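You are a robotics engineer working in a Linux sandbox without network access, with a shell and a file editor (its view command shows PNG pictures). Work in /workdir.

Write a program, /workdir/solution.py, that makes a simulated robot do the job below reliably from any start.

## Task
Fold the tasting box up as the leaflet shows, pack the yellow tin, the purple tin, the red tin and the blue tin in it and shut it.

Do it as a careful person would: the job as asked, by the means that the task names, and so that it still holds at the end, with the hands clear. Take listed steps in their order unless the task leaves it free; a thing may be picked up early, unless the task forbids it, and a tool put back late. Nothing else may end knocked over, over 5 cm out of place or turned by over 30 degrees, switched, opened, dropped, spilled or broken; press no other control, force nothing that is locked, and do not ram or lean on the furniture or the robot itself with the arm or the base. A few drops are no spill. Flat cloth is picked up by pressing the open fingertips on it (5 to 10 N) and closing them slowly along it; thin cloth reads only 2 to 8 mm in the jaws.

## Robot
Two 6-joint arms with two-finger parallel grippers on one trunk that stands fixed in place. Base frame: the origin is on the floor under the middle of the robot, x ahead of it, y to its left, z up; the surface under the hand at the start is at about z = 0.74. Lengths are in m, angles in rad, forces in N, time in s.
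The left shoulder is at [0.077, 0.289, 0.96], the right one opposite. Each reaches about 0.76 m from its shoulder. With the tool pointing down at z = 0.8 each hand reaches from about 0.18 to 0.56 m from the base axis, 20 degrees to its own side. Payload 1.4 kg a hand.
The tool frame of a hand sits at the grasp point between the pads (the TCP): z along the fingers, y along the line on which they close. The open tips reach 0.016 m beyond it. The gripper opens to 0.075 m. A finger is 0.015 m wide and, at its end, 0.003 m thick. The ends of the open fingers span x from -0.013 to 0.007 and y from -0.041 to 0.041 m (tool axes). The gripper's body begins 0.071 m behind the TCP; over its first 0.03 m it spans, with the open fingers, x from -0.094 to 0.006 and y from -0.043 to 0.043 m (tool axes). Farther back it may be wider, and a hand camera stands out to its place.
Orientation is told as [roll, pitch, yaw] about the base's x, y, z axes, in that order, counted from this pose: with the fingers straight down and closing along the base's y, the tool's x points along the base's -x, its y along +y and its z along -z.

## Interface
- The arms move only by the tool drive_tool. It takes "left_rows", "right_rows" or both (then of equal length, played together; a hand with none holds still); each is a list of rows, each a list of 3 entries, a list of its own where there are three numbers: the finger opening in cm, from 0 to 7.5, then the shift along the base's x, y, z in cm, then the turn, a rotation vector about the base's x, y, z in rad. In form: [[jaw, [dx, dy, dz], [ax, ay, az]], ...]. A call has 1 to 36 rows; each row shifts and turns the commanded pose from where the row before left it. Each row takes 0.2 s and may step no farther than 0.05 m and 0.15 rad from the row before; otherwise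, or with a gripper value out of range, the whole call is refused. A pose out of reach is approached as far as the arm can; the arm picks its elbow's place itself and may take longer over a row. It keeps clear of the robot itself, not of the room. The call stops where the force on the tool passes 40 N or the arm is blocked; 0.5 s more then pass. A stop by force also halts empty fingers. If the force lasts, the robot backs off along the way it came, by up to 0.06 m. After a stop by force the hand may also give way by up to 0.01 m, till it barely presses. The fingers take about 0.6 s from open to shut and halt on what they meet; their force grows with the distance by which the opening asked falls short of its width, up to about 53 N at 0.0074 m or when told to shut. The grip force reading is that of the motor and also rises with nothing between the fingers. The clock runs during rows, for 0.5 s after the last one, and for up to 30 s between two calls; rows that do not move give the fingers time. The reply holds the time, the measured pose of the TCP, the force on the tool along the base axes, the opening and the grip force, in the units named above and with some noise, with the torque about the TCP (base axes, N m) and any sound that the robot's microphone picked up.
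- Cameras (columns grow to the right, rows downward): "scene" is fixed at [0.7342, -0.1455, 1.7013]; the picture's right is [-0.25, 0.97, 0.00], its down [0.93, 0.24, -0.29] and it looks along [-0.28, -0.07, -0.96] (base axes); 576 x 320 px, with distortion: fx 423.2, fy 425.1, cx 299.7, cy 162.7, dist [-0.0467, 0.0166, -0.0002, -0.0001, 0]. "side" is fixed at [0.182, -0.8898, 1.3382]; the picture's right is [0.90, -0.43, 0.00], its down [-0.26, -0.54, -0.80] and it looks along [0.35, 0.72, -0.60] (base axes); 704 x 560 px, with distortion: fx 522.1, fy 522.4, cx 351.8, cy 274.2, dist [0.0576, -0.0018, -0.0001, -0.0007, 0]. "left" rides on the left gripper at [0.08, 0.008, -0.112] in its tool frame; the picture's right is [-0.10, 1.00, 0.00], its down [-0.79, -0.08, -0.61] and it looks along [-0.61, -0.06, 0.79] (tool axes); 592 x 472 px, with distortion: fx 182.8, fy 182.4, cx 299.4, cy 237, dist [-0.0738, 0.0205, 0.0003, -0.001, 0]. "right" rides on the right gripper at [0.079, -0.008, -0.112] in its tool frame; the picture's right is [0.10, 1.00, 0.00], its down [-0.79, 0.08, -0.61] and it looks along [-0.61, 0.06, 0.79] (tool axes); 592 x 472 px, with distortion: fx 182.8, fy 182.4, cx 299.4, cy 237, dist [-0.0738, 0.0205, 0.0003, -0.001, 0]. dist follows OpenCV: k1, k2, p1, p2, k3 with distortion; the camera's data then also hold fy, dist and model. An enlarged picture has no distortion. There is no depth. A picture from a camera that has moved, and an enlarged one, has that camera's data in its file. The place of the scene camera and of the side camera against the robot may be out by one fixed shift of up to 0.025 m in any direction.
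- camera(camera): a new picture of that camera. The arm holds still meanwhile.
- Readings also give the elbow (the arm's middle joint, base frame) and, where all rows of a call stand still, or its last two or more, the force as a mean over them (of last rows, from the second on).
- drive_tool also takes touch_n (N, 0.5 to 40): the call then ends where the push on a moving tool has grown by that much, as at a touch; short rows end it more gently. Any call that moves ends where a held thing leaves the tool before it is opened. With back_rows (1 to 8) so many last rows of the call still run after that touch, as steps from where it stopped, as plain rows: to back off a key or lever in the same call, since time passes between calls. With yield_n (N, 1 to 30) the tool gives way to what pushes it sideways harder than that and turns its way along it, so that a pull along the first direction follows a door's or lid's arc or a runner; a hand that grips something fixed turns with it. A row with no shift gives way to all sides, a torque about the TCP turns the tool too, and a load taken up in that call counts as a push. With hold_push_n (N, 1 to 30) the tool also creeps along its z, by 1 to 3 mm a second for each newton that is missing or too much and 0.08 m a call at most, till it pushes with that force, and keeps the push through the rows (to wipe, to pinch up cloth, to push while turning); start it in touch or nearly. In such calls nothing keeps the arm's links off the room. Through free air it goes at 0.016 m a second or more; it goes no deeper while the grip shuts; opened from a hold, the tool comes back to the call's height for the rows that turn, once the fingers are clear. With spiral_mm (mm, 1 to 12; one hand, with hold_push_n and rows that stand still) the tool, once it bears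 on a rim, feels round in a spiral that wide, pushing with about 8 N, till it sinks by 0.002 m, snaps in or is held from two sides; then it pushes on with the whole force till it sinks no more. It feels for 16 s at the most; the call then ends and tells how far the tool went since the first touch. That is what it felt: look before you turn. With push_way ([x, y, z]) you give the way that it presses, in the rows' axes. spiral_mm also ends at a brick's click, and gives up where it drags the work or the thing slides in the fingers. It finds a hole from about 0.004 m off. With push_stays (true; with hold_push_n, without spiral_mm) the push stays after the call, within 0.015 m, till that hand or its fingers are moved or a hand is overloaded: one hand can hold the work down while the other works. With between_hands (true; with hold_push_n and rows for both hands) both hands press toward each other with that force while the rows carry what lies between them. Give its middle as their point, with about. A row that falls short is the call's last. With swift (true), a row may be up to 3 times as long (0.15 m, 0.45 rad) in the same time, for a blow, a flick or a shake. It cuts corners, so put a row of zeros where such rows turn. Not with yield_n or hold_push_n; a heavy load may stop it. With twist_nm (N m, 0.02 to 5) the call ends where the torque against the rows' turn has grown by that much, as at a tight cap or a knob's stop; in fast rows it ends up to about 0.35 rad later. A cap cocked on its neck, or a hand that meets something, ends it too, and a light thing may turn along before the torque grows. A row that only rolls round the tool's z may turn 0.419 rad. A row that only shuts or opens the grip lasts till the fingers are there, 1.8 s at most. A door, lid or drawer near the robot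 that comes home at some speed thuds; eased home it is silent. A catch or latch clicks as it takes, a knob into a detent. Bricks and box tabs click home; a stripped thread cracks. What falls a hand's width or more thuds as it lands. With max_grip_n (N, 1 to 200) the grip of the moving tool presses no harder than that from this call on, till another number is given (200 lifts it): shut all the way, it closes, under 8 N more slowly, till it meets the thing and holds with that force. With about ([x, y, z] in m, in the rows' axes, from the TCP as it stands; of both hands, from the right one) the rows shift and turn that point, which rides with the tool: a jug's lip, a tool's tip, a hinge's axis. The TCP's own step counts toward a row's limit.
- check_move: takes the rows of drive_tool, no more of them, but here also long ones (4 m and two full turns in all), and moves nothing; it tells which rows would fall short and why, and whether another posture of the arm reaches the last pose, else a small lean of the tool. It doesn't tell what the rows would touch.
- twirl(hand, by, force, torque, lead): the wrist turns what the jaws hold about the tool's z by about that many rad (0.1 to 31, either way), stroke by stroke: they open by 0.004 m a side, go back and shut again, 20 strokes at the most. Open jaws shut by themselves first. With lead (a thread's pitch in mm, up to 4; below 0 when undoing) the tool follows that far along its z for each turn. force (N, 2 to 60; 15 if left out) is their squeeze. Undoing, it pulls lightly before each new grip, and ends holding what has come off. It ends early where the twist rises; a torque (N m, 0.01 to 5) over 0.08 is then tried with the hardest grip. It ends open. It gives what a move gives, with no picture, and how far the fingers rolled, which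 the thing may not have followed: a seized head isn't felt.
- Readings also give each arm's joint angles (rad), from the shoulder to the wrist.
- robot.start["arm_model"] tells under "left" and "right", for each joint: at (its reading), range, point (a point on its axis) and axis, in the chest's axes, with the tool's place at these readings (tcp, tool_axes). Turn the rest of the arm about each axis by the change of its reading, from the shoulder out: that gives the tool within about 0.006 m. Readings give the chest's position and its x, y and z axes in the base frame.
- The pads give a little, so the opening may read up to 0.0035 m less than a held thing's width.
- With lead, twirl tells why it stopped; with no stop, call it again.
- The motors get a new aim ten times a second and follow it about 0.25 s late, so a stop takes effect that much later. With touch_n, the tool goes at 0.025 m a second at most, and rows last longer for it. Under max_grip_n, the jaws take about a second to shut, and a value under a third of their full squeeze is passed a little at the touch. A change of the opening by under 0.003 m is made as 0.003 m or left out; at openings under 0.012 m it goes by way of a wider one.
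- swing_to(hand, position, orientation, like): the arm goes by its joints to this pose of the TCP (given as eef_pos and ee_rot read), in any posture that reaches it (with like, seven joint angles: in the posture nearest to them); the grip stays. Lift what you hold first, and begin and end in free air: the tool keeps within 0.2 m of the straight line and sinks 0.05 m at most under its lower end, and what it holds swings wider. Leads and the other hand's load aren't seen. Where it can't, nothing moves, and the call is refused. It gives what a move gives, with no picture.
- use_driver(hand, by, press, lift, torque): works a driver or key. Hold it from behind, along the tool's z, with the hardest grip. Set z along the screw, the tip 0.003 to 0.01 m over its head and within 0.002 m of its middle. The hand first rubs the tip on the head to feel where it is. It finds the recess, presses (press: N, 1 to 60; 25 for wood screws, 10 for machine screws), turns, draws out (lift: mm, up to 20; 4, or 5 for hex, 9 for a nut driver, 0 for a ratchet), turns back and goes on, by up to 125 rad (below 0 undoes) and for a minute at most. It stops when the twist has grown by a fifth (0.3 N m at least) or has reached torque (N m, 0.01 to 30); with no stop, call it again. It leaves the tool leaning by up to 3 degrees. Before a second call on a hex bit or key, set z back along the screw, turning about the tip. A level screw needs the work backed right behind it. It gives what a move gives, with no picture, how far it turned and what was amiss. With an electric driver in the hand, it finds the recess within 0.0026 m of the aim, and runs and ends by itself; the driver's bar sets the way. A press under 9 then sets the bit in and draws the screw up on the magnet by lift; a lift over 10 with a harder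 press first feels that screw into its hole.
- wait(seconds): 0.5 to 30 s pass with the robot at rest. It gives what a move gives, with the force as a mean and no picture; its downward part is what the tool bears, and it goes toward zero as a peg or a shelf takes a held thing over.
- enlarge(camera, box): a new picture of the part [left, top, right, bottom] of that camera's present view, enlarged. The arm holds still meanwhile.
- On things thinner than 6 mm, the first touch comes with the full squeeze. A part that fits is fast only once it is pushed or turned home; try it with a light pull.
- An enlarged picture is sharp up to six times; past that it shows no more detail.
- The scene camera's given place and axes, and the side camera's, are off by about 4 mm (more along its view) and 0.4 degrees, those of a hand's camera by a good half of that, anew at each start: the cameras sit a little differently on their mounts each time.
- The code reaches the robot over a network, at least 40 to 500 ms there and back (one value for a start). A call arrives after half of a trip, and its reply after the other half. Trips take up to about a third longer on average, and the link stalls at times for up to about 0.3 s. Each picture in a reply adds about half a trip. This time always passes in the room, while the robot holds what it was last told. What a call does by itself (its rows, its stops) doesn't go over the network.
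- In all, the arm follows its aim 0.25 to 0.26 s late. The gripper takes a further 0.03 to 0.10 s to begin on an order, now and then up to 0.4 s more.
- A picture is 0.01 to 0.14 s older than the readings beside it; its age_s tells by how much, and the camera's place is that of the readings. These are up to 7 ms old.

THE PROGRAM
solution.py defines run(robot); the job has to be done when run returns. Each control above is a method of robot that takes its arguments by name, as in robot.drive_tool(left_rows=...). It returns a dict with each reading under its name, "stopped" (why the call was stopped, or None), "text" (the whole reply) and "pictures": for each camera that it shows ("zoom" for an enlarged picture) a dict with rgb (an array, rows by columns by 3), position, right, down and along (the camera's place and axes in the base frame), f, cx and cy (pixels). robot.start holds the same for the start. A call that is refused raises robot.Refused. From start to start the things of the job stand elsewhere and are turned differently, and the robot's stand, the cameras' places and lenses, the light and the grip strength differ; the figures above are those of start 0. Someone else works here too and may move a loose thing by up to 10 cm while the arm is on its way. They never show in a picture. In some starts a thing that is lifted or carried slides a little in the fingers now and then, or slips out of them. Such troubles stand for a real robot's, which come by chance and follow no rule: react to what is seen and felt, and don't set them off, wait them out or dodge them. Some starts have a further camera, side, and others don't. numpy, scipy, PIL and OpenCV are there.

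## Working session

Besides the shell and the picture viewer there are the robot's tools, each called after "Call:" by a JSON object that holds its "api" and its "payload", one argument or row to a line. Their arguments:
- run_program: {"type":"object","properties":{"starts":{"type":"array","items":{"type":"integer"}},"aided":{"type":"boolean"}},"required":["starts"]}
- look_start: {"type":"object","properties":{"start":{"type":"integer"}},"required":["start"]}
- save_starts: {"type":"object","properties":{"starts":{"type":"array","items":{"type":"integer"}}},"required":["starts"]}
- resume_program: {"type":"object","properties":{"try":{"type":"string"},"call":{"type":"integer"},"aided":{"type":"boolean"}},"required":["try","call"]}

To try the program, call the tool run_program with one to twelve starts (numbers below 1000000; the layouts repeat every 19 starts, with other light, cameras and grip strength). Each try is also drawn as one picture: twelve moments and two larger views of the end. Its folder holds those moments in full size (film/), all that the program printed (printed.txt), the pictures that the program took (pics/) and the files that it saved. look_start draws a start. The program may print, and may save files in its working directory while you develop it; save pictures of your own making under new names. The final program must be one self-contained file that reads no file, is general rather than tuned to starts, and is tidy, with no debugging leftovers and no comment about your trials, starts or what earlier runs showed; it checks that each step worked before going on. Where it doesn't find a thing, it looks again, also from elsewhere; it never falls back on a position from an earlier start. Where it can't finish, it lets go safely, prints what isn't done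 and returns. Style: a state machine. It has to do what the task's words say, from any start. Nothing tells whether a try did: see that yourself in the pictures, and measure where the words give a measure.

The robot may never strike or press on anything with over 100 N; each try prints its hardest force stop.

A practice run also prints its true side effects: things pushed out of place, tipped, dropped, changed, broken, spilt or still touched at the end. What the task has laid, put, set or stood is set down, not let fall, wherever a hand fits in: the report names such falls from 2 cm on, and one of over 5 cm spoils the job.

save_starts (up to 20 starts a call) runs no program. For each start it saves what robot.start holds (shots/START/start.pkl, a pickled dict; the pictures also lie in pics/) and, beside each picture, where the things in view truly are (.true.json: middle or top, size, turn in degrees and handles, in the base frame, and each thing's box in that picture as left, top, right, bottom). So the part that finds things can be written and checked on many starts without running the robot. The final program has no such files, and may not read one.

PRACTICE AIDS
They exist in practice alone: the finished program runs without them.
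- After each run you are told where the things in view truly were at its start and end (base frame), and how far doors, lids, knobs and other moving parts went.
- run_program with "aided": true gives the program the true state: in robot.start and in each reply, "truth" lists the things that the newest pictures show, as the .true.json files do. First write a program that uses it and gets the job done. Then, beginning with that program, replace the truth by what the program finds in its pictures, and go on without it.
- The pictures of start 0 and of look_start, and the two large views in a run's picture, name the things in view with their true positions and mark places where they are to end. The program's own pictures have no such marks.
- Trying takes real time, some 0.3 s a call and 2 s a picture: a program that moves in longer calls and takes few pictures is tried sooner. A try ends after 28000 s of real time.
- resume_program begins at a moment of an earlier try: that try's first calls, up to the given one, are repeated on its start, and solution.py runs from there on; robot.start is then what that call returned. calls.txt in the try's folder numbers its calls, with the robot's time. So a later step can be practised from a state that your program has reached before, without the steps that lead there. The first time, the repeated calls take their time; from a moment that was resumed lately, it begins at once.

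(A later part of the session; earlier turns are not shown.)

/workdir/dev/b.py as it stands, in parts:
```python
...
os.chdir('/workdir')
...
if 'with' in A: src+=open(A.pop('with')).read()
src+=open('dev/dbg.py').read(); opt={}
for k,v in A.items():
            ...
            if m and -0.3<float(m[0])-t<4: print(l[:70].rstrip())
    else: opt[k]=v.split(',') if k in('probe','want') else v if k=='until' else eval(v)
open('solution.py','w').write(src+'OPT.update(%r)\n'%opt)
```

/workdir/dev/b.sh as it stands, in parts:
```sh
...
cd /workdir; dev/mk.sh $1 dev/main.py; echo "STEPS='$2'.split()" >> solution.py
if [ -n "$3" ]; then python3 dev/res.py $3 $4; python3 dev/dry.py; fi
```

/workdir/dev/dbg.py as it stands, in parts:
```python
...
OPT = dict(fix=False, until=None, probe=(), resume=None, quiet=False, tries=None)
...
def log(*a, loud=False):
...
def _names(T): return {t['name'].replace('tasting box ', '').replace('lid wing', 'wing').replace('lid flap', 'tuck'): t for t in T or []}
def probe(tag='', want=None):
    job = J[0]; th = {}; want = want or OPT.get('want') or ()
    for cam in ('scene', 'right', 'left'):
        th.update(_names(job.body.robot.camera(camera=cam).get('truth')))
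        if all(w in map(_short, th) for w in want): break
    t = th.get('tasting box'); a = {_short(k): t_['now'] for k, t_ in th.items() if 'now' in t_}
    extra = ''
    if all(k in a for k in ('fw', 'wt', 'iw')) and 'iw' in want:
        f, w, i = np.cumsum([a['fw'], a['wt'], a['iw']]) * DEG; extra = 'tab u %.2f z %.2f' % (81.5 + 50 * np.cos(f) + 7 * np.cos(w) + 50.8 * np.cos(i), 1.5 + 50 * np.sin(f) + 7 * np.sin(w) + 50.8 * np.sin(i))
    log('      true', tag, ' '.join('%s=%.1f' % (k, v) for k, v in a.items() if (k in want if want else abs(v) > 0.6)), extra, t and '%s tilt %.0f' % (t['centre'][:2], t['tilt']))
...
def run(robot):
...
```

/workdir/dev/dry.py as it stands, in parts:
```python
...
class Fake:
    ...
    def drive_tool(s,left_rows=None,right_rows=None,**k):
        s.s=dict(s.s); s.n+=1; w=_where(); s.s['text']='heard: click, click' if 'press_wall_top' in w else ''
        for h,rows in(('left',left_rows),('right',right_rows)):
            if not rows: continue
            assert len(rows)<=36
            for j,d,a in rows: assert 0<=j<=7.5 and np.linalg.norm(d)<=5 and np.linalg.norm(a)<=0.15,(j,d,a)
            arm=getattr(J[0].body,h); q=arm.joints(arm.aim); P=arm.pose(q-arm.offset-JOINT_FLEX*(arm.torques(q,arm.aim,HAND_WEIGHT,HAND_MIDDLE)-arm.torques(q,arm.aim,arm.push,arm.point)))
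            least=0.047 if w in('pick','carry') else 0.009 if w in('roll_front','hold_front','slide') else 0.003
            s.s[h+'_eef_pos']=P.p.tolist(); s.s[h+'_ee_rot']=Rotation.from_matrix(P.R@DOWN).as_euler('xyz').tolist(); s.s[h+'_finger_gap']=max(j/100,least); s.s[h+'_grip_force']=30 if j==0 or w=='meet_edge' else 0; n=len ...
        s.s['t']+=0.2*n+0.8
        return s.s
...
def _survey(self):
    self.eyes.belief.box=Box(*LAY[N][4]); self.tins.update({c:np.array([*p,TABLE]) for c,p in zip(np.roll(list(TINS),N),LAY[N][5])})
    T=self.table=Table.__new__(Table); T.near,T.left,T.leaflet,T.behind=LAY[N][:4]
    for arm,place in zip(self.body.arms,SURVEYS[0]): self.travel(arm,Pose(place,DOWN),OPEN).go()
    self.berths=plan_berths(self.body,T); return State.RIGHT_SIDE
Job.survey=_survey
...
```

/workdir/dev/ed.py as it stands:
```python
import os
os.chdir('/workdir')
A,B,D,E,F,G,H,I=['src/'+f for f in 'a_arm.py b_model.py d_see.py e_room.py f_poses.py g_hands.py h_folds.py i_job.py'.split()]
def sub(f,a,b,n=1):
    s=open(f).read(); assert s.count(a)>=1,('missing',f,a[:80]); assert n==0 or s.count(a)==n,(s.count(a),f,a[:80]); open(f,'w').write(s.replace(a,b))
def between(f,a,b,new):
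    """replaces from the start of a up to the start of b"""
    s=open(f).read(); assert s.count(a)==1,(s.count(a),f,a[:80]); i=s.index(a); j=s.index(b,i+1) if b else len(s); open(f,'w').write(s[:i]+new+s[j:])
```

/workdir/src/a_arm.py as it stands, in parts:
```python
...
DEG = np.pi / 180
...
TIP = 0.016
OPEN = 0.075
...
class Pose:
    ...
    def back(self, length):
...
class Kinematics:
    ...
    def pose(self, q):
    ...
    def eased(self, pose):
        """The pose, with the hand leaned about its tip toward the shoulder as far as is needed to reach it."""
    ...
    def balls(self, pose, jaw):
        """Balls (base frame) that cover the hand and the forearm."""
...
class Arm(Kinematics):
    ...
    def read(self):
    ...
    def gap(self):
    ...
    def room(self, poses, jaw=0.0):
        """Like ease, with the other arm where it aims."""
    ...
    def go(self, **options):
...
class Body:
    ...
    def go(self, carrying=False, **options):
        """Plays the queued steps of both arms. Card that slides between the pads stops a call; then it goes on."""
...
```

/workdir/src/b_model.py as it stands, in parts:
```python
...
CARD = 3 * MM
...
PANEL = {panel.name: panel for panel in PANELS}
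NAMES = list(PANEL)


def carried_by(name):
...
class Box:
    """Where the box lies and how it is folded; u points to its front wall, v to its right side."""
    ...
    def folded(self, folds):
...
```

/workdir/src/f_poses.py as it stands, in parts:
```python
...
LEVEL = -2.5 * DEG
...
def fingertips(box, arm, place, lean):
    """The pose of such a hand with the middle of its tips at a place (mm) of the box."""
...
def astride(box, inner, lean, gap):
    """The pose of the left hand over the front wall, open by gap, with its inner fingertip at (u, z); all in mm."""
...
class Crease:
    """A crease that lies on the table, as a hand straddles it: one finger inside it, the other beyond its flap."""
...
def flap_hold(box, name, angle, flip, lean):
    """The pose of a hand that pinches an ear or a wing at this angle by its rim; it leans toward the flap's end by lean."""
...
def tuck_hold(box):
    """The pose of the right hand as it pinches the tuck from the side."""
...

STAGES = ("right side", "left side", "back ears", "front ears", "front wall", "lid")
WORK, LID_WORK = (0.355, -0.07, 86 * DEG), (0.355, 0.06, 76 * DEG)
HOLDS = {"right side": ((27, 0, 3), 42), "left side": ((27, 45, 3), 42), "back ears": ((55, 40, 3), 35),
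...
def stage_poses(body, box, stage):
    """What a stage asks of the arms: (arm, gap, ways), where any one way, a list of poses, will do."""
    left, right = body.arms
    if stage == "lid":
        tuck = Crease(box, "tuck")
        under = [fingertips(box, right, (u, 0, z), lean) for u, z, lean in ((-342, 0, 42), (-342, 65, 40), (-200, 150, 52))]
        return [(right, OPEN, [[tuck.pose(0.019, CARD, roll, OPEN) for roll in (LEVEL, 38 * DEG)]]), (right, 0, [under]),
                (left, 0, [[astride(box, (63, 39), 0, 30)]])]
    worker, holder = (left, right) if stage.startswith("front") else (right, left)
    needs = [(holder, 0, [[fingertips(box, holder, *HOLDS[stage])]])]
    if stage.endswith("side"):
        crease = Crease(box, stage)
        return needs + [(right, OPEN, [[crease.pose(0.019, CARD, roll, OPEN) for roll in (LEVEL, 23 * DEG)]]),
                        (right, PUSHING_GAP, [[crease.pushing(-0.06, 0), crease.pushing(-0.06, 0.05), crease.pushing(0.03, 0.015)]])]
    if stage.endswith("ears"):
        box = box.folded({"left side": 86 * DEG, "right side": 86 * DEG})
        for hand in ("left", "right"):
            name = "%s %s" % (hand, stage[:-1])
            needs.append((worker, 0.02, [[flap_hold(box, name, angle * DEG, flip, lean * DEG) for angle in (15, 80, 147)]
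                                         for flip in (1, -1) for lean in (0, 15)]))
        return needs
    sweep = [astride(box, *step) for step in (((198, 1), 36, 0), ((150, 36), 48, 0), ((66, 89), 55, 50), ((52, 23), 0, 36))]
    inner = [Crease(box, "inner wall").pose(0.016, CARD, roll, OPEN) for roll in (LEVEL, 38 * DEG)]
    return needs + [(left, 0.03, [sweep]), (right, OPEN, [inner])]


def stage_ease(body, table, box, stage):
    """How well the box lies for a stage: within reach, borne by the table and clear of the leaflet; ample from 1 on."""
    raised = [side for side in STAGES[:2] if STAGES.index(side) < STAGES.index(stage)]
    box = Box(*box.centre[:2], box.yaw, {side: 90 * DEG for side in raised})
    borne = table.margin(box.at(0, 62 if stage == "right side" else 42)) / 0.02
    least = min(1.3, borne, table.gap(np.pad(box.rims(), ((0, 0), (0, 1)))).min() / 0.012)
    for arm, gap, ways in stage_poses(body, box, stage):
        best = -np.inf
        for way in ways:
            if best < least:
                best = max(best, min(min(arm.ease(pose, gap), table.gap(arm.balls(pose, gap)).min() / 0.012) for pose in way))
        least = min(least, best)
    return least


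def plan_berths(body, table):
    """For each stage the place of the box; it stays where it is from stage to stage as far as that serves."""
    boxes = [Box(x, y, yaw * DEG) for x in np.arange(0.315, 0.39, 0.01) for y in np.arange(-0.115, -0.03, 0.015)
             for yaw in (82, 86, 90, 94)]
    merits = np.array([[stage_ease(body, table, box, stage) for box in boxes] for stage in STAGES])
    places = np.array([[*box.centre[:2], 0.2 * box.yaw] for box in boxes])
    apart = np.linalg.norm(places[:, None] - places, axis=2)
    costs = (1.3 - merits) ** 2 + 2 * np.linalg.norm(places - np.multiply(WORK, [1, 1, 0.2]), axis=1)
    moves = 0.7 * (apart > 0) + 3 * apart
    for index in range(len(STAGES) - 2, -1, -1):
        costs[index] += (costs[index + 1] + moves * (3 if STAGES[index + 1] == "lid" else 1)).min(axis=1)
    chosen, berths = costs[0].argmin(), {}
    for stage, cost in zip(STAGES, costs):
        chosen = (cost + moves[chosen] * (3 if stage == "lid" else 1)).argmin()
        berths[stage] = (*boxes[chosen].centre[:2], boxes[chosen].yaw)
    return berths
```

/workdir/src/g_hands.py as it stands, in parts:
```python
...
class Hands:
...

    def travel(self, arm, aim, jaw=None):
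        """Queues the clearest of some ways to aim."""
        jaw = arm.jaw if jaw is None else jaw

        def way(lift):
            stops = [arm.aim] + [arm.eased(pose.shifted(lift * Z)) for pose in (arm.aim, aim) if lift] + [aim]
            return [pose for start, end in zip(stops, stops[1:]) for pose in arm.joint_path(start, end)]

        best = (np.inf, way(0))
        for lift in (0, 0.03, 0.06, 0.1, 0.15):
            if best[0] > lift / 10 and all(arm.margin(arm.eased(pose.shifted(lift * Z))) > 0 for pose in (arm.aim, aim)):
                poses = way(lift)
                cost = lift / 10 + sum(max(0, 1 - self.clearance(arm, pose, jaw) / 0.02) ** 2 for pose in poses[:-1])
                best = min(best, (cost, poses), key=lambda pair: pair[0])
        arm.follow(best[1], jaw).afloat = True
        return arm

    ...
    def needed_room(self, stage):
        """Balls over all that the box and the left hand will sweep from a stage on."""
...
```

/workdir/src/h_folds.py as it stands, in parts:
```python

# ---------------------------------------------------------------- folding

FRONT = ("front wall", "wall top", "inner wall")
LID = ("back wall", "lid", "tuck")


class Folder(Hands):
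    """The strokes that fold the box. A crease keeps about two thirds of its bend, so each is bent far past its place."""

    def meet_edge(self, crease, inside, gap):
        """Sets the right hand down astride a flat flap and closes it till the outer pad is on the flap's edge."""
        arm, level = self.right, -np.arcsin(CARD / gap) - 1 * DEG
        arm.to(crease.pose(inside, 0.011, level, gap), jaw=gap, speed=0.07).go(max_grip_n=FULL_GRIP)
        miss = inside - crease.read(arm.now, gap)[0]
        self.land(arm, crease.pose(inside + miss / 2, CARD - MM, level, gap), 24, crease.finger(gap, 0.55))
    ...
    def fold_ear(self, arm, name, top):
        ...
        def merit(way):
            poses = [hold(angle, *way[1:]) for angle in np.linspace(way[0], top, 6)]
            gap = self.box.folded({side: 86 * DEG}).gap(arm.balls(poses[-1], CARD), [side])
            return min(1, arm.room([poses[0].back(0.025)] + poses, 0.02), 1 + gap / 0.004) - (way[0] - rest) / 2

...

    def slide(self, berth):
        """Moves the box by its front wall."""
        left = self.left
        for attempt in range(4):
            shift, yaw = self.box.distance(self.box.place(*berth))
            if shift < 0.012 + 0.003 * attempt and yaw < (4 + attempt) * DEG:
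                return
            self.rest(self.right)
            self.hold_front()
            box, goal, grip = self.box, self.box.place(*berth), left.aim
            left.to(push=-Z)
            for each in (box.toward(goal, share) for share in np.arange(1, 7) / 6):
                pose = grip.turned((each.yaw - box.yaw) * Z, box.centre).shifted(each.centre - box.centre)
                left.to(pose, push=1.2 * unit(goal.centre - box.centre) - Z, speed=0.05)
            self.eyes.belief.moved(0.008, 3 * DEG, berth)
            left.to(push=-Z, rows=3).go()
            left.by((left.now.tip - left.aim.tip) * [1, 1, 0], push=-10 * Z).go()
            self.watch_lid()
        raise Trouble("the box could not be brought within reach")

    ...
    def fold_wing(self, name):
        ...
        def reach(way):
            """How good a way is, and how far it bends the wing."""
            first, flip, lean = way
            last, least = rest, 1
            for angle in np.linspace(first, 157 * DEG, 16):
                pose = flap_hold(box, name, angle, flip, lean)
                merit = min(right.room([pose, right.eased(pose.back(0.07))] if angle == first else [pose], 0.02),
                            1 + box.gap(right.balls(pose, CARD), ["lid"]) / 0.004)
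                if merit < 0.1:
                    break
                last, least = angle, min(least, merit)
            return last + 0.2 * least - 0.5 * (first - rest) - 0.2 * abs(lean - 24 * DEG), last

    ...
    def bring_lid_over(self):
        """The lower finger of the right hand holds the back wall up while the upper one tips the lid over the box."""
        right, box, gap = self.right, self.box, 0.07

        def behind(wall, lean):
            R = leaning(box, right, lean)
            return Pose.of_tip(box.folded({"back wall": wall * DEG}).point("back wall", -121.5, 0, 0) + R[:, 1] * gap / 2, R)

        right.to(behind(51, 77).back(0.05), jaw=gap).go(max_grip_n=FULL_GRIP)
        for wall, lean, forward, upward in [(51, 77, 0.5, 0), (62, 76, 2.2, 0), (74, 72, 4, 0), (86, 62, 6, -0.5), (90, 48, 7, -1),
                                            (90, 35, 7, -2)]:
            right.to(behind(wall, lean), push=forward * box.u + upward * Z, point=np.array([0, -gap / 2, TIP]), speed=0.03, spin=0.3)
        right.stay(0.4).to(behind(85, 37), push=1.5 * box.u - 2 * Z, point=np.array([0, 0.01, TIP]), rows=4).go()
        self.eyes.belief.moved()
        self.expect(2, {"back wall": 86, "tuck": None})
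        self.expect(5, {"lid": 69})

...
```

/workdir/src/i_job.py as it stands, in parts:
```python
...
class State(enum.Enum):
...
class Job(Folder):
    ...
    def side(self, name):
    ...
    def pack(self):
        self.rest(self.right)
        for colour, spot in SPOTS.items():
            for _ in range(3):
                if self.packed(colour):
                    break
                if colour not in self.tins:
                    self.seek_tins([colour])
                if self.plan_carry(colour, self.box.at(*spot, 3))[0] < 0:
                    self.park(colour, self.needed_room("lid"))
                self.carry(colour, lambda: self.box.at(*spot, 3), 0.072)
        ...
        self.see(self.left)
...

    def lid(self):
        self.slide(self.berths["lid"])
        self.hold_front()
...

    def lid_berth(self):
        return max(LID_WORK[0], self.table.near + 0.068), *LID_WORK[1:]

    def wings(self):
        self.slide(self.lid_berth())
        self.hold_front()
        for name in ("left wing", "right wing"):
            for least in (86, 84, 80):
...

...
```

```bash
cd /workdir && python3 - <<'E'
exec(open('/workdir/dev/ed.py').read())
sub(F,'''"front ears", "front wall", "lid")
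WORK, LID_WORK = (0.355, -0.07, 86 * DEG), (0.355, 0.06, 76 * DEG)''','''"front ears", "front wall")
WORK, LID_WORK = (0.355, -0.07, 86 * DEG), (0.385, 0.08, 82 * DEG)''')
between(F,'''    if stage == "lid":
        tuck = Crease''','''    worker, holder =''','''    if stage == "lid":
        tuck, raised = Crease(box, "tuck"), box.folded({"back wall": 15 * DEG, "lid": 38 * DEG, "tuck": 15 * DEG})
        under = [fingertips(box, right, (u, 0, z), lean) for u, z, lean in ((-342, 0, 42), (-342, 65, 40), (-148, 0, 58))]
        bent = box.folded({"back wall": 4 * DEG, "lid": 27 * DEG, "tuck": 104 * DEG})
        needs = [(right, OPEN, [[tuck.pose(0.019, CARD, roll, OPEN) for roll in (LEVEL, 38 * DEG)]]), (right, 0, [under]),
                 (right, 0.01, [[tuck_hold(raised), tuck_hold(bent)]]), (left, 0, [[astride(box, (63, 39), 0, 30)]])]
        return needs + [(right, 0.04, [[flap_hold(raised, name, angle * DEG, flip, lean * DEG) for angle in (first, 80, 150)]
                                       for first, lean in ((0, 12), (30, 12), (30, 0)) for flip in (1, -1)]) for name in WINGS]
''')
sub(F,'''    raised = [side for side in STAGES[:2] if STAGES.index(side) < STAGES.index(stage)]
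    box = Box(*box.centre[:2], box.yaw, {side: 90 * DEG for side in raised})
''','''    raised = {"right side": (), "left side": STAGES[:1], "lid": STAGES[:2] + FRONT}.get(stage, STAGES[:2])
    box = Box(*box.centre[:2], box.yaw, dict.fromkeys(raised, 90 * DEG))
''')
sub(F,'''moves * (3 if STAGES[index + 1] == "lid" else 1)).min''','''moves).min''')
sub(F,'''moves[chosen] * (3 if stage == "lid" else 1)).argmin()''','''moves[chosen]).argmin()''')
sub(F,'''boxes[chosen].yaw)
    return berths
''','''boxes[chosen].yaw)
    places = [(x, y, yaw * DEG) for x in np.arange(0.355, 0.41, 0.0125) for y in (0.05, 0.075, 0.1, 0.125) for yaw in (78, 82, 86)]
    berths["lid"] = max(places, key=lambda place: stage_ease(body, table, Box(*place), "lid")
                        - 4 * np.linalg.norm(np.subtract(place, LID_WORK) * [1, 1, 0.2]))
    return berths
''')
sub(H,'''FRONT = ("front wall", "wall top", "inner wall")
LID = ("back wall", "lid", "tuck")


class Folder''','''class Folder''')
sub(H,'''# ---------------------------------------------------------------- folding

''','''# ---------------------------------------------------------------- folding

''')
sub(B,'''NAMES = list(PANEL)
''','''NAMES = list(PANEL)
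FRONT, LID, WINGS = ("front wall", "wall top", "inner wall"), ("back wall", "lid", "tuck"), ("left wing", "right wing")
''')
sub(H,'''    def slide(self, berth):
        """Moves the box by its front wall."""
        left = self.left
''','''    def slide(self):
        """Moves the box by its front wall to where the lid can be reached all round."""
        left, berth = self.left, self.berths["lid"]
''')
sub(H,'''right.room([pose, right.eased(pose.back(0.07))] if angle == first else [pose], 0.02),
''','''right.room([pose, right.eased(pose.back(0.07))], 0.06) if angle == first else right.room([pose], 0.01),
''')
sub(H,'''return last + 0.2 * least - 0.5''','''return last + 0.4 * least - 0.5''')
sub(I,'self.slide(self.berths["lid"])','self.slide()')
sub(I,'self.slide(self.lid_berth())','self.slide()',3)
between(I,'    def lid_berth(self):','    def wings(self):','')
sub(I,'for name in ("left wing", "right wing"):','for name in WINGS:')
sub(I,'self.needed_room("lid")','self.needed_room("front wall")')
sub('dev/dry.py',"in('roll_front','hold_front','slide')","in('roll_front','seat_tabs','hold_front','slide')")
sub('dev/dry.py',"return State.RIGHT_SIDE","print({k:np.round(np.array(v)*[1,1,1/DEG],3).tolist() for k,v in self.berths.items() if k in('front wall','lid')},'%.2f'%stage_ease(self.body,T,Box(*self.berths['lid']),'lid')); return State.RIGHT_SIDE")
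E
(python3 dev/dry.py 0 1 2 3 4 5 6 7 8 > /tmp/d1.txt 2>&1 &  python3 dev/dry.py 9 10 11 12 13 14 15 16 17 18 > /tmp/d2.txt 2>&1; wait); cat /tmp/d1.txt /tmp/d2.txt | grep -v "^END DONE\|carries" | cut -c1-130 | paste -sd' ' | sed 's/--- /\n/g'
```

```text
0 {'front wall': [0.365, -0.085, 86.0], 'lid': [0.405, 0.125, 82.0]} 1.03 The box is folded, packed and shut. carry b [0.649 0.095] [ 0.334 -0.054] m0.1 lean 35 yaw 0 -40 
1 {'front wall': [0.355, -0.07, 86.0], 'lid': [0.405, 0.075, 78.0]} 0.90 The box is folded, packed and shut. !! fold_wing r [ 0.473 -0.134  0.871] {'leaflet': -2} 
2 {'front wall': [0.325, -0.055, 82.0], 'lid': [0.405, 0.125, 78.0]} 0.73 The box is folded, packed and shut. !! fold_ear r [ 0.212 -0.147  0.793] {'trunk': -2} carry r [0.192 0.298] [0.31  0.313] m-0.0 lean -30 yaw -10 0 !! fold_wing r [ 0.475 -0.094  0.888] {'leaflet': -1} !! swing_flap<fold_wing r [ 0.471 -0.067  0.869] {'leaflet': -4} 
3 {'front wall': [0.345, -0.07, 82.0], 'lid': [0.38, 0.075, 82.0]} 0.40 The box is folded, packed and shut. !! fold_ear l [0.457 0.022 0.783] {'leaflet': -1} !! carry l [0.527 0.117 0.824] {'leaflet': -2} !! fold_wing r [ 0.462 -0.129  0.871] {'leaflet': -1} 
4 {'front wall': [0.365, -0.085, 86.0], 'lid': [0.405, 0.125, 82.0]} 1.03 The box is folded, packed and shut. 
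5 {'front wall': [0.365, -0.085, 86.0], 'lid': [0.405, 0.125, 82.0]} 1.03 The box is folded, packed and shut. 
6 {'front wall': [0.365, -0.085, 86.0], 'lid': [0.405, 0.125, 82.0]} 1.03 The box is folded, packed and shut. 
7 {'front wall': [0.365, -0.085, 86.0], 'lid': [0.405, 0.125, 82.0]} 1.03 The box is folded, packed and shut. 
8 {'front wall': [0.365, -0.07, 90.0], 'lid': [0.405, 0.125, 82.0]} 1.03 The box is folded, packed and shut. 
9 {'front wall': [0.365, -0.085, 86.0], 'lid': [0.405, 0.125, 82.0]} 1.03 The box is folded, packed and shut. 
10 {'front wall': [0.365, -0.085, 86.0], 'lid': [0.405, 0.125, 82.0]} 1.03 The box is folded, packed and shut. 
11 {'front wall': [0.365, -0.085, 86.0], 'lid': [0.405, 0.125, 82.0]} 1.03 The box is folded, packed and shut. 
12 {'front wall': [0.365, -0.085, 86.0], 'lid': [0.405, 0.125, 82.0]} 1.03 The box is folded, packed and shut. 
13 {'front wall': [0.365, -0.085, 86.0], 'lid': [0.405, 0.125, 82.0]} 1.03 The box is folded, packed and shut. 
14 {'front wall': [0.365, -0.085, 86.0], 'lid': [0.405, 0.125, 82.0]} 1.03 The box is folded, packed and shut. 
15 {'front wall': [0.365, -0.085, 86.0], 'lid': [0.405, 0.125, 82.0]} 1.03 The box is folded, packed and shut. 
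16 {'front wall': [0.365, -0.085, 86.0], 'lid': [0.405, 0.125, 82.0]} 1.03 The box is folded, packed and shut. carry y [0.203 0.244] [ 0.396 -0.12 ] m0.1 lean -10 yaw 40 -110 
17 {'front wall': [0.365, -0.085, 86.0], 'lid': [0.405, 0.125, 82.0]} 1.03 The box is folded, packed and shut. 
18 {'front wall': [0.365, -0.085, 86.0], 'lid': [0.392, 0.1, 82.0]} 0.91 The box is folded, packed and shut. !! fold_wing r [ 0.476 -0.109  0.879] {'leaflet': -1}
```

```bash
cd /workdir && python3 - <<'E'
exec(open('/workdir/dev/ed.py').read())
sub(F,'''key=lambda place: stage_ease(body, table, Box(*place), "lid")
''','''key=lambda place: min(0.8, stage_ease(body, table, Box(*place), "lid"))
''')
sub(G,'''    def travel(self, arm, aim, jaw=None):''','''    def room(self, arm, poses, jaw):
        """How freely an arm takes some poses, with regard to the robot and the leaflet; ample from 1 on."""
        return min(arm.room(poses, jaw), *(self.table.gap(arm.balls(pose, jaw)).min() / 0.012 for pose in poses))

    def travel(self, arm, aim, jaw=None):''')
sub(H,'arm.room([poses[0].back(0.025)] + poses, 0.02)','self.room(arm, [poses[0].back(0.025)] + poses, 0.02)')
sub(H,'''                merit = min(right.room([pose, right.eased(pose.back(0.07))], 0.06) if angle == first else right.room([pose], 0.01),
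                            1 + box.gap(right.balls(pose, CARD), ["lid"]) / 0.004)
''','''                poses, jaw = ([pose, right.eased(pose.back(0.07))], 0.06) if angle == first else ([pose], 0.01)
                merit = min(self.room(right, poses, jaw), 1 + box.gap(right.balls(pose, CARD), ["lid"]) / 0.004)
''')
E
cat > dev/x_replan.py <<'E'

def experiment(job):
    job.berths = plan_berths(job.body, job.table); job.right.astray = job.left.astray = True; log(job.berths["lid"]); job.run()
E
dev/b.py fix=True tries=1 resume=055_start7:lid with=dev/x_replan.py
```

```text
runs/055_start7 538.7
235 538.7 s drive_tool
236 539.0 s camera
237 540.6 s drive_tool
238 540.8 s camera
```

Call:
{"api": "resume_program", "payload": {
  "try": "055_start7",
  "call": 236,
  "aided": true
}}

```text
start 7: the program ran to its end; ended at 764 s after 78 calls; force stops 0; side effects: none; picture: runs/060_start7/film.png
truly, at the start (base frame, m): tasting box middle [0.398, -0.071, 0.741], turned 160.0 degrees; tin middle [0.63, 0.222, 0.756], turned 114.0 degrees; tasting box inside top [0.397, -0.072, 0.743], turned 160.0 degrees; tin middle [0.432, 0.213, 0.756], turned -101.0 degrees; tin middle [0.398, 0.382, 0.756], turned 32.0 degrees; tin middle [0.54, 0.317, 0.756], turned -172.0 degrees; tasting box right side middle [0.297, -0.034, 0.741], turned to -0.0 degrees (shut 90.0, open 0.0); tasting box right back ear middle [0.261, -0.134, 0.741], turned to 0.0 degrees (shut 90.0, open 0.0); tasting box right front ear middle [0.334, 0.067, 0.741], turned to -0.0 degrees (shut 90.0, open 0.0); tasting box back wall middle [0.361, -0.171, 0.741], turned to -0.0 degrees (shut 90.0, open 0.0); tasting box front wall middle [0.434, 0.03, 0.741], turned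 to -0.0 degrees (shut 90.0, open 0.0); tasting box right lid wing middle [0.235, -0.237, 0.741], turned to 0.0 degrees (shut 90.0, open 0.0); tasting box wall top middle [0.444, 0.056, 0.741], turned to -0.0 degrees (shut 90.0, open 0.0); tasting box inner wall middle [0.453, 0.083, 0.741], turned to -0.0 degrees (shut 90.0, open 0.0); tasting box lid middle [0.327, -0.267, 0.741], turned to -0.0 degrees (shut 90.0, open 0.0); tasting box left side middle [0.498, -0.107, 0.741], turned to -0.0 degrees (shut 90.0, open 0.0)
truly, at the end (base frame, m): tasting box middle [0.413, 0.081, 0.742], turned 168.0 degrees; tin middle [0.438, 0.044, 0.759], turned 75.0 degrees; tasting box inside top [0.413, 0.079, 0.743], turned 168.0 degrees; tin middle [0.376, 0.056, 0.759], turned -73.0 degrees; tin middle [0.454, 0.101, 0.759], turned -126.0 degrees; tin middle [0.388, 0.115, 0.759], turned 127.0 degrees; tasting box right front ear middle [0.378, 0.169, 0.767], turned to 89.6 degrees (shut 90.0, open 0.0); tasting box wall top middle [0.43, 0.158, 0.791], turned to 94.9 degrees (shut 90.0, open 0.0); tasting box right side middle [0.333, 0.098, 0.767], turned to 89.8 degrees (shut 90.0, open 0.0); tasting box front wall middle [0.43, 0.161, 0.767], turned to 89.5 degrees (shut 90.0, open 0.0); tasting box inner wall middle [0.429, 0.154, 0.766], turned to 84.3 degrees (shut 90.0, open 0.0); tasting box right lid wing middle [0.316, 0.01, 0.858], turned to 80.7 degrees (shut 90.0, open 0.0); tasting box left front ear middle [0.481, 0.146, 0.767], turned to 89.6 degrees (shut 90.0, open 0.0); tasting box lid flap middle [0.395, -0.003, 0.943], turned to 52.5 degrees (shut 90.0, open 0.0); tasting box right back ear middle [0.344, 0.014, 0.767], turned to 86.8 degrees (shut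 90.0, open 0.0); tasting box lid middle [0.39, -0.025, 0.856], turned to 44.9 degrees (shut 90.0, open 0.0)
truly, parts that move: tasting box right side turns from 90 (shut) to 0 (open) degrees: -0 at the start, -0 to 160.2 on the way, 89.8 at the end; tasting box right back ear turns from 90 (shut) to 0 (open) degrees: 0 at the start, -75.9 to 145.9 on the way, 86.8 at the end; tasting box right front ear turns from 90 (shut) to 0 (open) degrees: -0 at the start, -75.9 to 146.6 on the way, 89.6 at the end; tasting box back wall turns from 90 (shut) to 0 (open) degrees: -0 at the start, -0.2 to 90.7 on the way, 49.2 at the end; tasting box front wall turns from 90 (shut) to 0 (open) degrees: -0 at the start, -0.1 to 90.4 on the way, 89.5 at the end; tasting box right lid wing turns from 90 (shut) to 0 (open) degrees: 0 at the start, 0 to 147.7 on the way, 80.7 at the end; tasting box wall top turns from 90 (shut) to 0 (open) degrees: -0 at the start, -0 to 97 on the way, 94.9 at the end; tasting box inner wall turns from 90 (shut) to 0 (open) degrees: -0 at the start, -0.4 to 107.6 on the way, 84.3 at the end
TROUBLE shut t727 ['shut', 'tuck_in']: the lid did not come over
TROUBLE shut t752 ['shut', 'slide', 'hold_front']: the left hand missed the front wall
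END SHUT t761 real 323 cpu 24 looks 67
```

```bash
cd /workdir && d=$(ls -d runs/* | tail -1); cut -c1-170 $d/log.txt | sed 's/ F [-0-9,]*//g; s/ P 0,0,0//g' | head -90
```

```text
(np.float64(0.405), 0.075, 1.361356816555577)
== lid t538.7 cpu 12
   regain l [-1.082 -1.608 -5.314] [-1.482 -1.508 -2.814] [0.    0.007 0.004] False t553
 553 hold_front L g30.2/0 at 76,1,75 off -2,1,-3
  look49 l q0.71 0.367 -0.085 84 err -4 4 1 
 557 hold_front L g8.9/38 at 77,1,40 off -1,1,1
 559 hold_front L g8.9/38 at 76,2,39 P 0,0,-10 off -1,1,-0
 564 slide L g8.9/39 at 76,2,39 P 0,0,-1 off -1,1,-0
 565 slide L g8.9/38 at 76,2,38 P 0,0,-10 off 0,0,-1
   regain r [  1.583  -7.808 -10.897] [-0.117 -1.108 -2.597] [-0.009  0.001  0.002] False t568
 568 watch_lid R g75.1/0 at -281,-0,227 off -1,-0,-3
  look50 r q0.88 0.405 0.072 78 err -3 4 -0 
 570 lift_flap R g75.1/0 at -303,-0,69 off -1,-0,1
  look51 r q0.91 0.404 0.071 78 err -4 3 -0 
 573 meet_edge R g71.0/0 at -302,-1,11 off -1,-1,3
 575 land<meet_edge R g70.7/0 at -303,-1,-0 P 0,0,-24 off -2,-1,0
 576 meet_edge R g62.1/7 at -300,-0,-0 P 0,0,-24 off -2,-0,1
 585 lift_flap R g33.8/0 at -284,2,13 P 0,0,-24 off 6,2,-3
 588 lift_flap R g74.8/0 at -304,1,55 off -1,1,-2
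 589 lift_flap R g74.8/0 at -303,3,65 off -1,3,-3
  look52 r q0.91 0.403 0.071 78 err -5 3 -0 t=12~2/10
== raise_lid t589.2
 593 raise_lid R g0.0/41 at -343,1,14 off -0,1,1
 594 land<raise_lid R g0.0/42 at -343,1,-0 P 0,0,-2 off -1,1,-2
 607 raise_lid R g0.0/42 at -67,2,100 P 2,0,-1 off -1,2,-1
 612 raise_lid R g0.0/42 at -298,2,150 off 2,2,-0
 613 watch_lid R g74.8/0 at -281,2,229 off -1,2,-1
  look53 r q0.90 0.404 0.072 78 err -6 -2 -0 bw=17~1/? l=40~1/? t=9~1/12
== wings t613.2 cpu 13
== fold_wing t613.2
 617 fold_wing R g59.7/0 at -218,-117,157 off -0,0,4
  look54 r q0.77 0.403 0.073 77 err -7 -1 -1 
 620 fold_wing R g59.7/0 at -196,-108,115 off -2,-1,0
 623 swing_flap<fold_wing R g1.9/54 at -195,-108,115 off -1,-0,0
 633 swing_flap<fold_wing R g1.9/54 at -185,-50,121 off -1,0,-0
 638 fold_wing R g30.0/0 at -201,-76,211 off -0,0,-4
  look55 r q0.85 0.404 0.073 76 err -4 0 -1 t=14~1/-2 lw=89~2/91
== fold_wing t637.7
 642 fold_wing R g59.9/0 at -219,123,150 off -0,-0,3
  look56 r q0.76 0.404 0.075 76 err -4 2 -1 
 645 fold_wing R g59.9/0 at -200,107,111 off 0,-1,1
 653 swing_flap<fold_wing R g4.6/10 at -190,106,117 off -1,2,-2
 654 swing_flap<fold_wing R g4.6/11 at -190,106,117 off -1,2,-2
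 664 swing_flap<fold_wing R g4.3/8 at -192,49,117 off -1,-1,-0
 668 fold_wing R g30.0/0 at -197,78,213 off 0,2,-2
  look57 r q0.83 0.405 0.075 76 err -3 2 -1 t=-2~1/-2 rw=89~1/86
== tuck t668.4 cpu 16
 673 press_front L g0.0/42 at 74,-1,63 off -0,-1,1
 675 land<press_front L g0.0/42 at 73,1,49 P 0,0,-25 off -1,1,2
== fold_tuck t675.4
 679 fold_tuck R g60.2/0 at -259,43,185 off 0,1,0
  look58 r q0.86 0.405 0.075 76 err -3 2 -1 wt=90~0/95 iw=90~0/84
 684 fold_tuck R g2.4/33 at -232,0,151 off 0,0,0
 691 fold_tuck R g2.4/33 at -248,0,100 off 1,0,3
 694 fold_tuck R g40.2/0 at -205,33,211 off 1,1,-3
 698 watch_lid R g75.1/0 at -280,1,230 off -0,1,-0
  look59 r q0.83 0.404 0.075 77 err -4 2 -0 bw=12~2/? l=39~2/? t=52~1/53
== shut t698.5 cpu 17
== raise_back t698.5
 703 raise_back R g0.0/42 at -156,1,12 off -1,1,2
 705 land<raise_back R g0.0/42 at -150,1,3 P 0,0,-2 off -2,1,3
 716 raise_back R g0.0/42 at -160,-1,45 off 0,-1,-0
== bring_lid_over t715.9
 717 bring_lid_over R g69.7/0 at -149,-2,77 off -0,-2,-0
 724 bring_lid_over R g69.9/0 at -52,-1,92 P 2,0,-2 off 7,-1,29
== tuck_in t724.2
 727 tuck_in L g59.7/0 at 132,0,103 off -1,0,-2
  look60 l q0.72 0.403 0.079 76 err -9 1 -2 l=67~2/41 rbe=84~0/91 rw=87~1/81 lbe=85~0/91
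TROUBLE shut t727 ['shut', 'tuck_in']: the lid did not come over
 731 let_go R g75.1/0 at -87,-24,133 off -1,0,-3
 734 rest<let_go R g75.1/0 at -527,-22,163 off 2,-1,-1
 736 let_go L g71.8/0 at 126,-3,106 off -0,1,-0
 739 rest<let_go L g74.8/0 at 183,182,164 off -0,1,-0
  look61 s q0.84 0.409 0.081 77 err -4 0 -1 bw=96~1/? l=74~2/45 t=113~13/52 rw=82~23/81 lw=120~10/?
  look62 l q0.68 0.408 0.081 77 err -5 -0 -1 rw=70~4/81 lw=120~31/?
  look63 r q0.69 0.402 0.059 77 err -11 -22 -1 lw=55~2/?
== shut t738.6 cpu 20
 743 rest<slide R g75.1/0 at -509,-12,165 off 0,-1,1
 747 hold_front L g30.5/0 at 77,-2,80 off -1,-2,2
  look64 l q0.56 0.405 0.058 77 err -8 -23 -1 lw=54~2/90
 752 hold_front L g0.0/42 at 77,0,39 off -1,0,-0
TROUBLE shut t752 ['shut', 'slide', 'hold_front']: the left hand missed the front wall
 753 let_go R g75.1/0 at -509,-8,165 off 0,0,-0
 756 let_go L g11.9/0 at 80,-19,98 off -1,0,-0
 761 rest<let_go L g74.8/0 at 206,184,165 off -1,-1,1
  look65 s q0.89 0.409 0.082 78 err -4 1 -0 bw=100~1/? l=73~2/45 t=111~13/52 rw=84~21/81 lw=120~10/?
  look66 l q0.68 0.409 0.083 77 err -4 2 -1 rbe=91~1/87 rw=115~2/81 lw=120~32/?
  look67 r q0.69 0.403 0.055 76 err -10 -26 -2 lw=54~3/?
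END SHUT t761 real 323 cpu 24 looks 67
```

```bash
cd /workdir && cat dev/mont.py | head -30; ls runs/060_start7/film runs/060_start7/pics | head -40; grep -n "bring\|behind" dev/g2.py dev/w*.py dev/s*.py | head; ls runs | grep -E "^05[0-2]"
```

```text
import sys, glob, cv2, numpy as np
# usage: mont.py out cols width files...
out=sys.argv[1]; cols=int(sys.argv[2]); W=int(sys.argv[3]); fs=sys.argv[4:]
ims=[]
for f in fs:
    im=cv2.imread(f); im=cv2.resize(im,(W,int(im.shape[0]*W/im.shape[1])),interpolation=cv2.INTER_AREA if W<im.shape[1] else cv2.INTER_CUBIC)
    im=(255*(im/255.)**0.7).astype(np.uint8)
    cv2.putText(im,f.split('/')[-1][:-4],(3,14),0,0.5,(0,255,255),1); ims.append(im)
H=max(i.shape[0] for i in ims)
ims=[np.vstack([i,np.zeros((H-i.shape[0],W,3),np.uint8)]) for i in ims]
while len(ims)%cols: ims.append(ims[0]*0)
cv2.imwrite(out,np.vstack([np.hstack(ims[i:i+cols]) for i in range(0,len(ims),cols)]))
runs/060_start7/film:
00_0s.png
01_35s.png
02_68s.png
03_93s.png
04_138s.png
05_177s.png
06_252s.png
07_315s.png
08_459s.png
09_567s.png
10_739s.png
11_764s.png

runs/060_start7/pics:
280_left.json
280_left.png
283_left.json
283_left.png
291_right.json
291_right.png
293_right.json
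293_right.png
301_right.json
301_right.png
309_right.json
309_right.png
311_right.json
311_right.png
318_right.json
318_right.png
320_right.json
320_right.png
327_right.json
327_right.png
332_right.json
332_right.png
337_right.json
337_right.png
346_left.json
dev/s2.py:12:    print(n,oks,len(eyes.tins),'err',np.round((eyes.box.centre-tb.centre)[:2]*1000),'near %.3f left %.3f'%(T.near,T.left),T.leaflet[:2],'%.0f'%(np.arctan2(T.behind[1],T.behind[0])/DEG),'%.1f %.1f s'%(t1-t0,time.time()-t1))
dev/s2.py:13:    out[n]=(T.near,T.left,T.leaflet,T.behind,(*tb.centre[:2],tb.yaw),sorted({tuple(t['centre'][:2]) for t in things(n) if t['name']=='tin'}))
dev/s2.py:16:    cv2.line(im,f((T.near,-1)),f((T.near,1)),(0,255,0)); cv2.line(im,f((0,T.left)),f((1,T.left)),(0,255,0)); s=np.cross(Z,T.behind)*0.21; cv2.line(im,f(T.leaflet+s),f(T.leaflet-s),(0,0,255)); cv2.putText(im,str(n),(3,20),0,0.7,(0,255,255),2); ims.append(im)
050_start7
051_start7
052_start7
```

View /workdir/runs/060_start7/film.png

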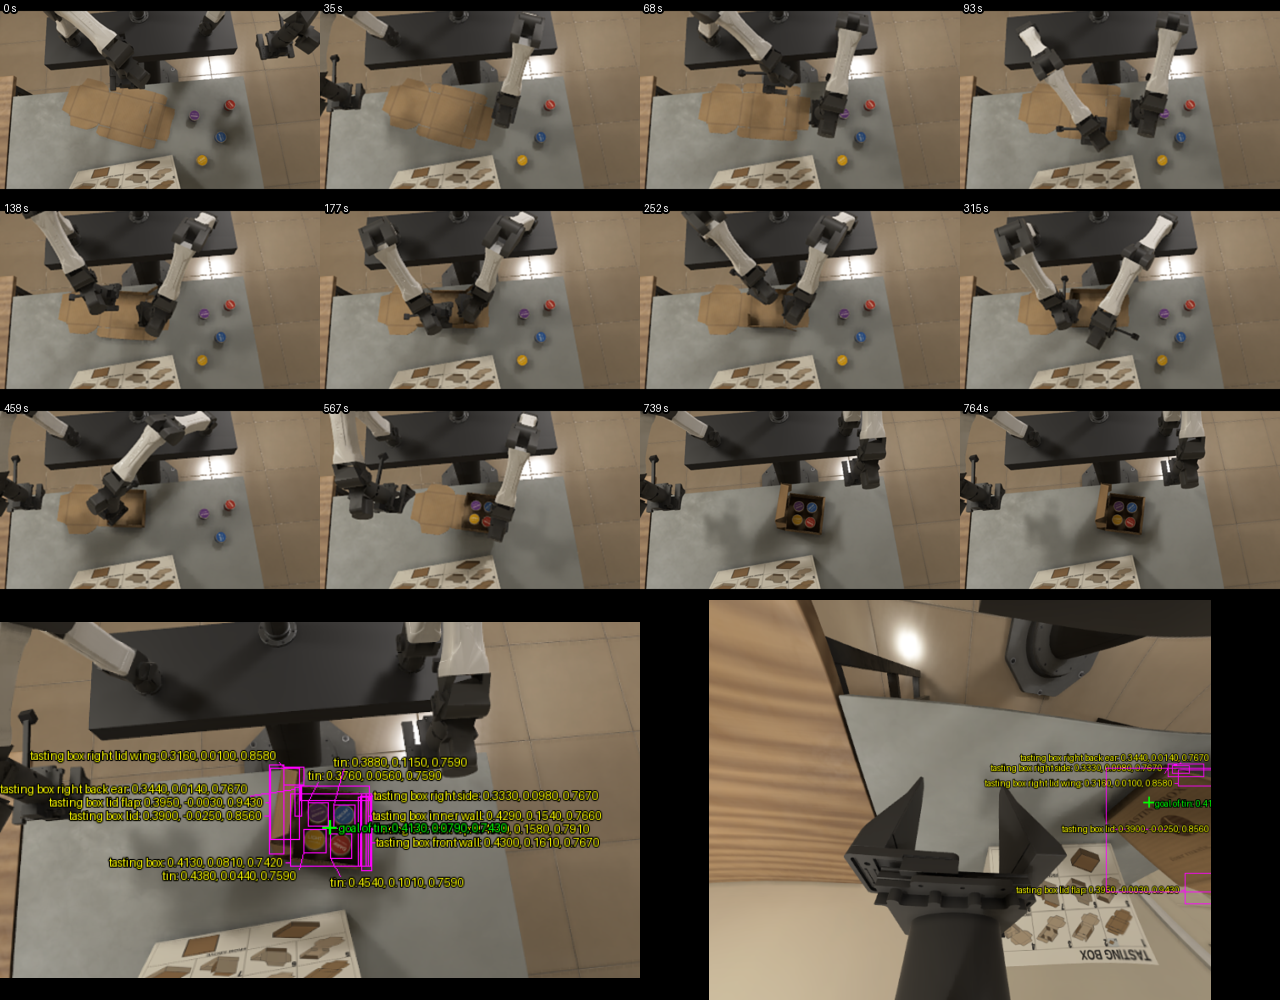

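```bash
cd /workdir && python3 - <<'E'
exec(open('/workdir/dev/ed.py').read())
sub('dev/dbg.py',"""    for cam in ('scene', 'right', 'left'):
        th.update(_names(job.body.robot.camera(camera=cam).get('truth')))
""","""    for cam in OPT.get('cams') or ('scene', 'right', 'left'):
        th.update(_names(job.body.robot.camera(camera=cam).get('truth')))
""")
sub('dev/b.py',"('probe','want')","('probe','want','cams')")
sub(H,'''point=np.array([0, -gap / 2, TIP]), speed=0.03, spin=0.3)
''','''point=np.array([0, -gap / 2, TIP]), speed=0.03, spin=0.3).go()
''')
E
cat > dev/x_shut.py <<'E'

def experiment(job):
    probe(); job.bring_lid_over()
E
ls runs/060_start7/pics | sed 's/[0-9]*_//' | sort | uniq -c; ls shots/7/pics; dev/b.py fix=True tries=0 resume=060_start7:bring_lid_over with=dev/x_shut.py probe=bring_lid_over want=bw,l,t,rw,lw cams=scene,right
```

```text
      6 left.json
      6 left.png
     12 right.json
     12 right.png
      2 scene.json
      2 scene.png
000_left.json
000_left.png
000_left.true.json
000_right.json
000_right.png
000_right.true.json
000_scene.json
000_scene.png
000_scene.true.json
000_side.json
000_side.png
000_side.true.json
runs/060_start7 715.9
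293 715.9 s drive_tool
294 717.3 s drive_tool
```

```bash
cd /workdir && dev/b.py fix=True tries=0 resume=060_start7:bring_lid_over with=dev/x_shut.py probe=bring_lid_over want=bw,l,t,rw,lw cams=side,scene
```

```text
runs/060_start7 715.9
293 715.9 s drive_tool
294 717.3 s drive_tool
```

Call:
{"api": "resume_program", "payload": {
  "try": "060_start7",
  "call": 293,
  "aided": true
}}

```text
start 7: the program ran to its end; ended at 732 s after 17 calls; force stops 0; side effects: tasting box lid is still touched; tasting box roll is still touched; picture: runs/061_start7/film.png
truly, at the start (base frame, m): tasting box middle [0.398, -0.071, 0.741], turned 160.0 degrees; tin middle [0.63, 0.222, 0.756], turned 114.0 degrees; tasting box inside top [0.397, -0.072, 0.743], turned 160.0 degrees; tin middle [0.432, 0.213, 0.756], turned -101.0 degrees; tin middle [0.398, 0.382, 0.756], turned 32.0 degrees; tin middle [0.54, 0.317, 0.756], turned -172.0 degrees; tasting box right side middle [0.297, -0.034, 0.741], turned to -0.0 degrees (shut 90.0, open 0.0); tasting box right back ear middle [0.261, -0.134, 0.741], turned to 0.0 degrees (shut 90.0, open 0.0); tasting box right front ear middle [0.334, 0.067, 0.741], turned to -0.0 degrees (shut 90.0, open 0.0); tasting box back wall middle [0.361, -0.171, 0.741], turned to -0.0 degrees (shut 90.0, open 0.0); tasting box front wall middle [0.434, 0.03, 0.741], turned to -0.0 degrees (shut 90.0, open 0.0); tasting box right lid wing middle [0.235, -0.237, 0.741], turned to 0.0 degrees (shut 90.0, open 0.0); tasting box wall top middle [0.444, 0.056, 0.741], turned to -0.0 degrees (shut 90.0, open 0.0); tasting box inner wall middle [0.453, 0.083, 0.741], turned to -0.0 degrees (shut 90.0, open 0.0);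 tasting box lid middle [0.327, -0.267, 0.741], turned to -0.0 degrees (shut 90.0, open 0.0); tasting box left side middle [0.498, -0.107, 0.741], turned to -0.0 degrees (shut 90.0, open 0.0)
truly, at the end (base frame, m): tasting box middle [0.41, 0.074, 0.741], turned 168.0 degrees; tin middle [0.435, 0.039, 0.759], turned 75.0 degrees; tasting box inside top [0.41, 0.072, 0.743], turned 168.0 degrees; tin middle [0.374, 0.051, 0.759], turned -73.0 degrees; tin middle [0.452, 0.095, 0.759], turned -126.0 degrees; tin middle [0.386, 0.109, 0.759], turned 127.0 degrees; tasting box wall top middle [0.427, 0.151, 0.791], turned to 95.1 degrees (shut 90.0, open 0.0); tasting box lid middle [0.403, 0.044, 0.849], turned to 40.9 degrees (shut 90.0, open 0.0); tasting box front wall middle [0.428, 0.154, 0.767], turned to 89.5 degrees (shut 90.0, open 0.0); tasting box inner wall middle [0.426, 0.147, 0.766], turned to 84.1 degrees (shut 90.0, open 0.0); tasting box right front ear middle [0.376, 0.162, 0.767], turned to 89.6 degrees (shut 90.0, open 0.0); tasting box back wall middle [0.392, -0.006, 0.767], turned to 90.7 degrees (shut 90.0, open 0.0); tasting box left lid wing middle [0.482, 0.044, 0.839], turned to 90.5 degrees (shut 90.0, open 0.0); tasting box left back ear middle [0.446, -0.012, 0.767], turned to 93.9 degrees (shut 90.0, open 0.0); tasting box right back ear middle [0.341, 0.011, 0.767], turned to 93.8 degrees (shut 90.0, open 0.0); tasting box right lid wing middle [0.329, 0.078, 0.839], turned to 80.9 degrees (shut 90.0, open 0.0)
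truly, parts that move: tasting box right side turns from 90 (shut) to 0 (open) degrees: -0 at the start, -0 to 90 on the way, 89.8 at the end; tasting box right back ear turns from 90 (shut) to 0 (open) degrees: 0 at the start, 0 to 93.8 on the way, 93.8 at the end; tasting box right front ear turns from 90 (shut) to 0 (open) degrees: -0 at the start, -0 to 89.9 on the way, 89.6 at the end; tasting box back wall turns from 90 (shut) to 0 (open) degrees: -0 at the start, -0 to 90.7 on the way, 90.7 at the end; tasting box front wall turns from 90 (shut) to 0 (open) degrees: -0 at the start, -0 to 90.4 on the way, 89.5 at the end; tasting box right lid wing turns from 90 (shut) to 0 (open) degrees: 0 at the start, 0 to 147.7 on the way, 80.9 at the end; tasting box wall top turns from 90 (shut) to 0 (open) degrees: -0 at the start, -0 to 95.1 on the way, 95.1 at the end; tasting box inner wall turns from 90 (shut) to 0 (open) degrees: -0 at the start, -0 to 88.4 on the way, 84.1 at the end
END SHUT t732 real 30 cpu 1 looks 59
```

```bash
cd /workdir && d=$(ls -d runs/* | tail -1); cut -c1-170 $d/log.txt | sed 's/ F [-0-9,]*//g; s/ P 0,0,0//g' | head -40; python3 - <<E
import cv2,glob,numpy as np
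fs=sorted(glob.glob('$d/pics/*side.png')); print(len(fs))
im=cv2.imread(fs[0]); print(im.shape)
ims=[cv2.resize(cv2.imread(f)[130:330,200:440],None,fx=1.7,fy=1.7,interpolation=cv2.INTER_CUBIC) for f in fs][:9]
while len(ims)%3: ims.append(ims[0]*0)
cv2.imwrite('dev/m.png',(255*(np.vstack([np.hstack(ims[i:i+3]) for i in range(0,len(ims),3)])/255.)**0.7).astype(np.uint8))
E
```

```text
      true  l=38.5 bw=15.6 lw=90.5 rw=85.7  [0.409, 0.072] tilt 0
== bring_lid_over t715.9
 718 bring_lid_over R g69.7/0 at -149,-2,77 off -0,-2,-0
      true  l=55.3 bw=28.0 lw=90.5 rw=85.7  [0.409, 0.072] tilt 0
 720 bring_lid_over R g69.4/0 at -111,0,78 off -11,0,12
      true  l=77.0 bw=36.4 lw=90.5 rw=85.4  [0.409, 0.073] tilt 0
 722 bring_lid_over R g69.1/0 at -99,0,90 P 2,0,0 off -5,0,20
      true  l=61.2 bw=57.2 lw=90.5 rw=83.9  [0.409, 0.073] tilt 0
 724 bring_lid_over R g69.4/0 at -78,2,96 P 4,0,0 off 5,2,23
      true  l=49.7 bw=78.5 lw=90.5 rw=81.6  [0.409, 0.073] tilt 0
 725 bring_lid_over R g69.7/0 at -61,1,95 P 6,0,-0 off 8,1,23
      true  l=40.4 bw=90.5 lw=90.5 rw=81.6  [0.409, 0.073] tilt 0
 727 bring_lid_over R g69.9/0 at -53,1,90 P 7,0,-1 off 7,1,23
      true  l=40.5 bw=90.6 lw=90.5 rw=81.6  [0.409, 0.073] tilt 0
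 729 bring_lid_over R g69.9/0 at -40,-0,100 P 7,0,-2 off 15,-0,39
      true  l=40.8 bw=90.7 lw=90.5 rw=81.2  [0.41, 0.074] tilt 6
 732 bring_lid_over R g69.9/1 at -51,-2,92 P 2,0,-2 off 7,-2,29
      true  l=40.9 bw=90.7 lw=90.5 rw=80.9  [0.41, 0.074] tilt 0
END SHUT t732 real 30 cpu 1 looks 59
9
(560, 704, 3)
```

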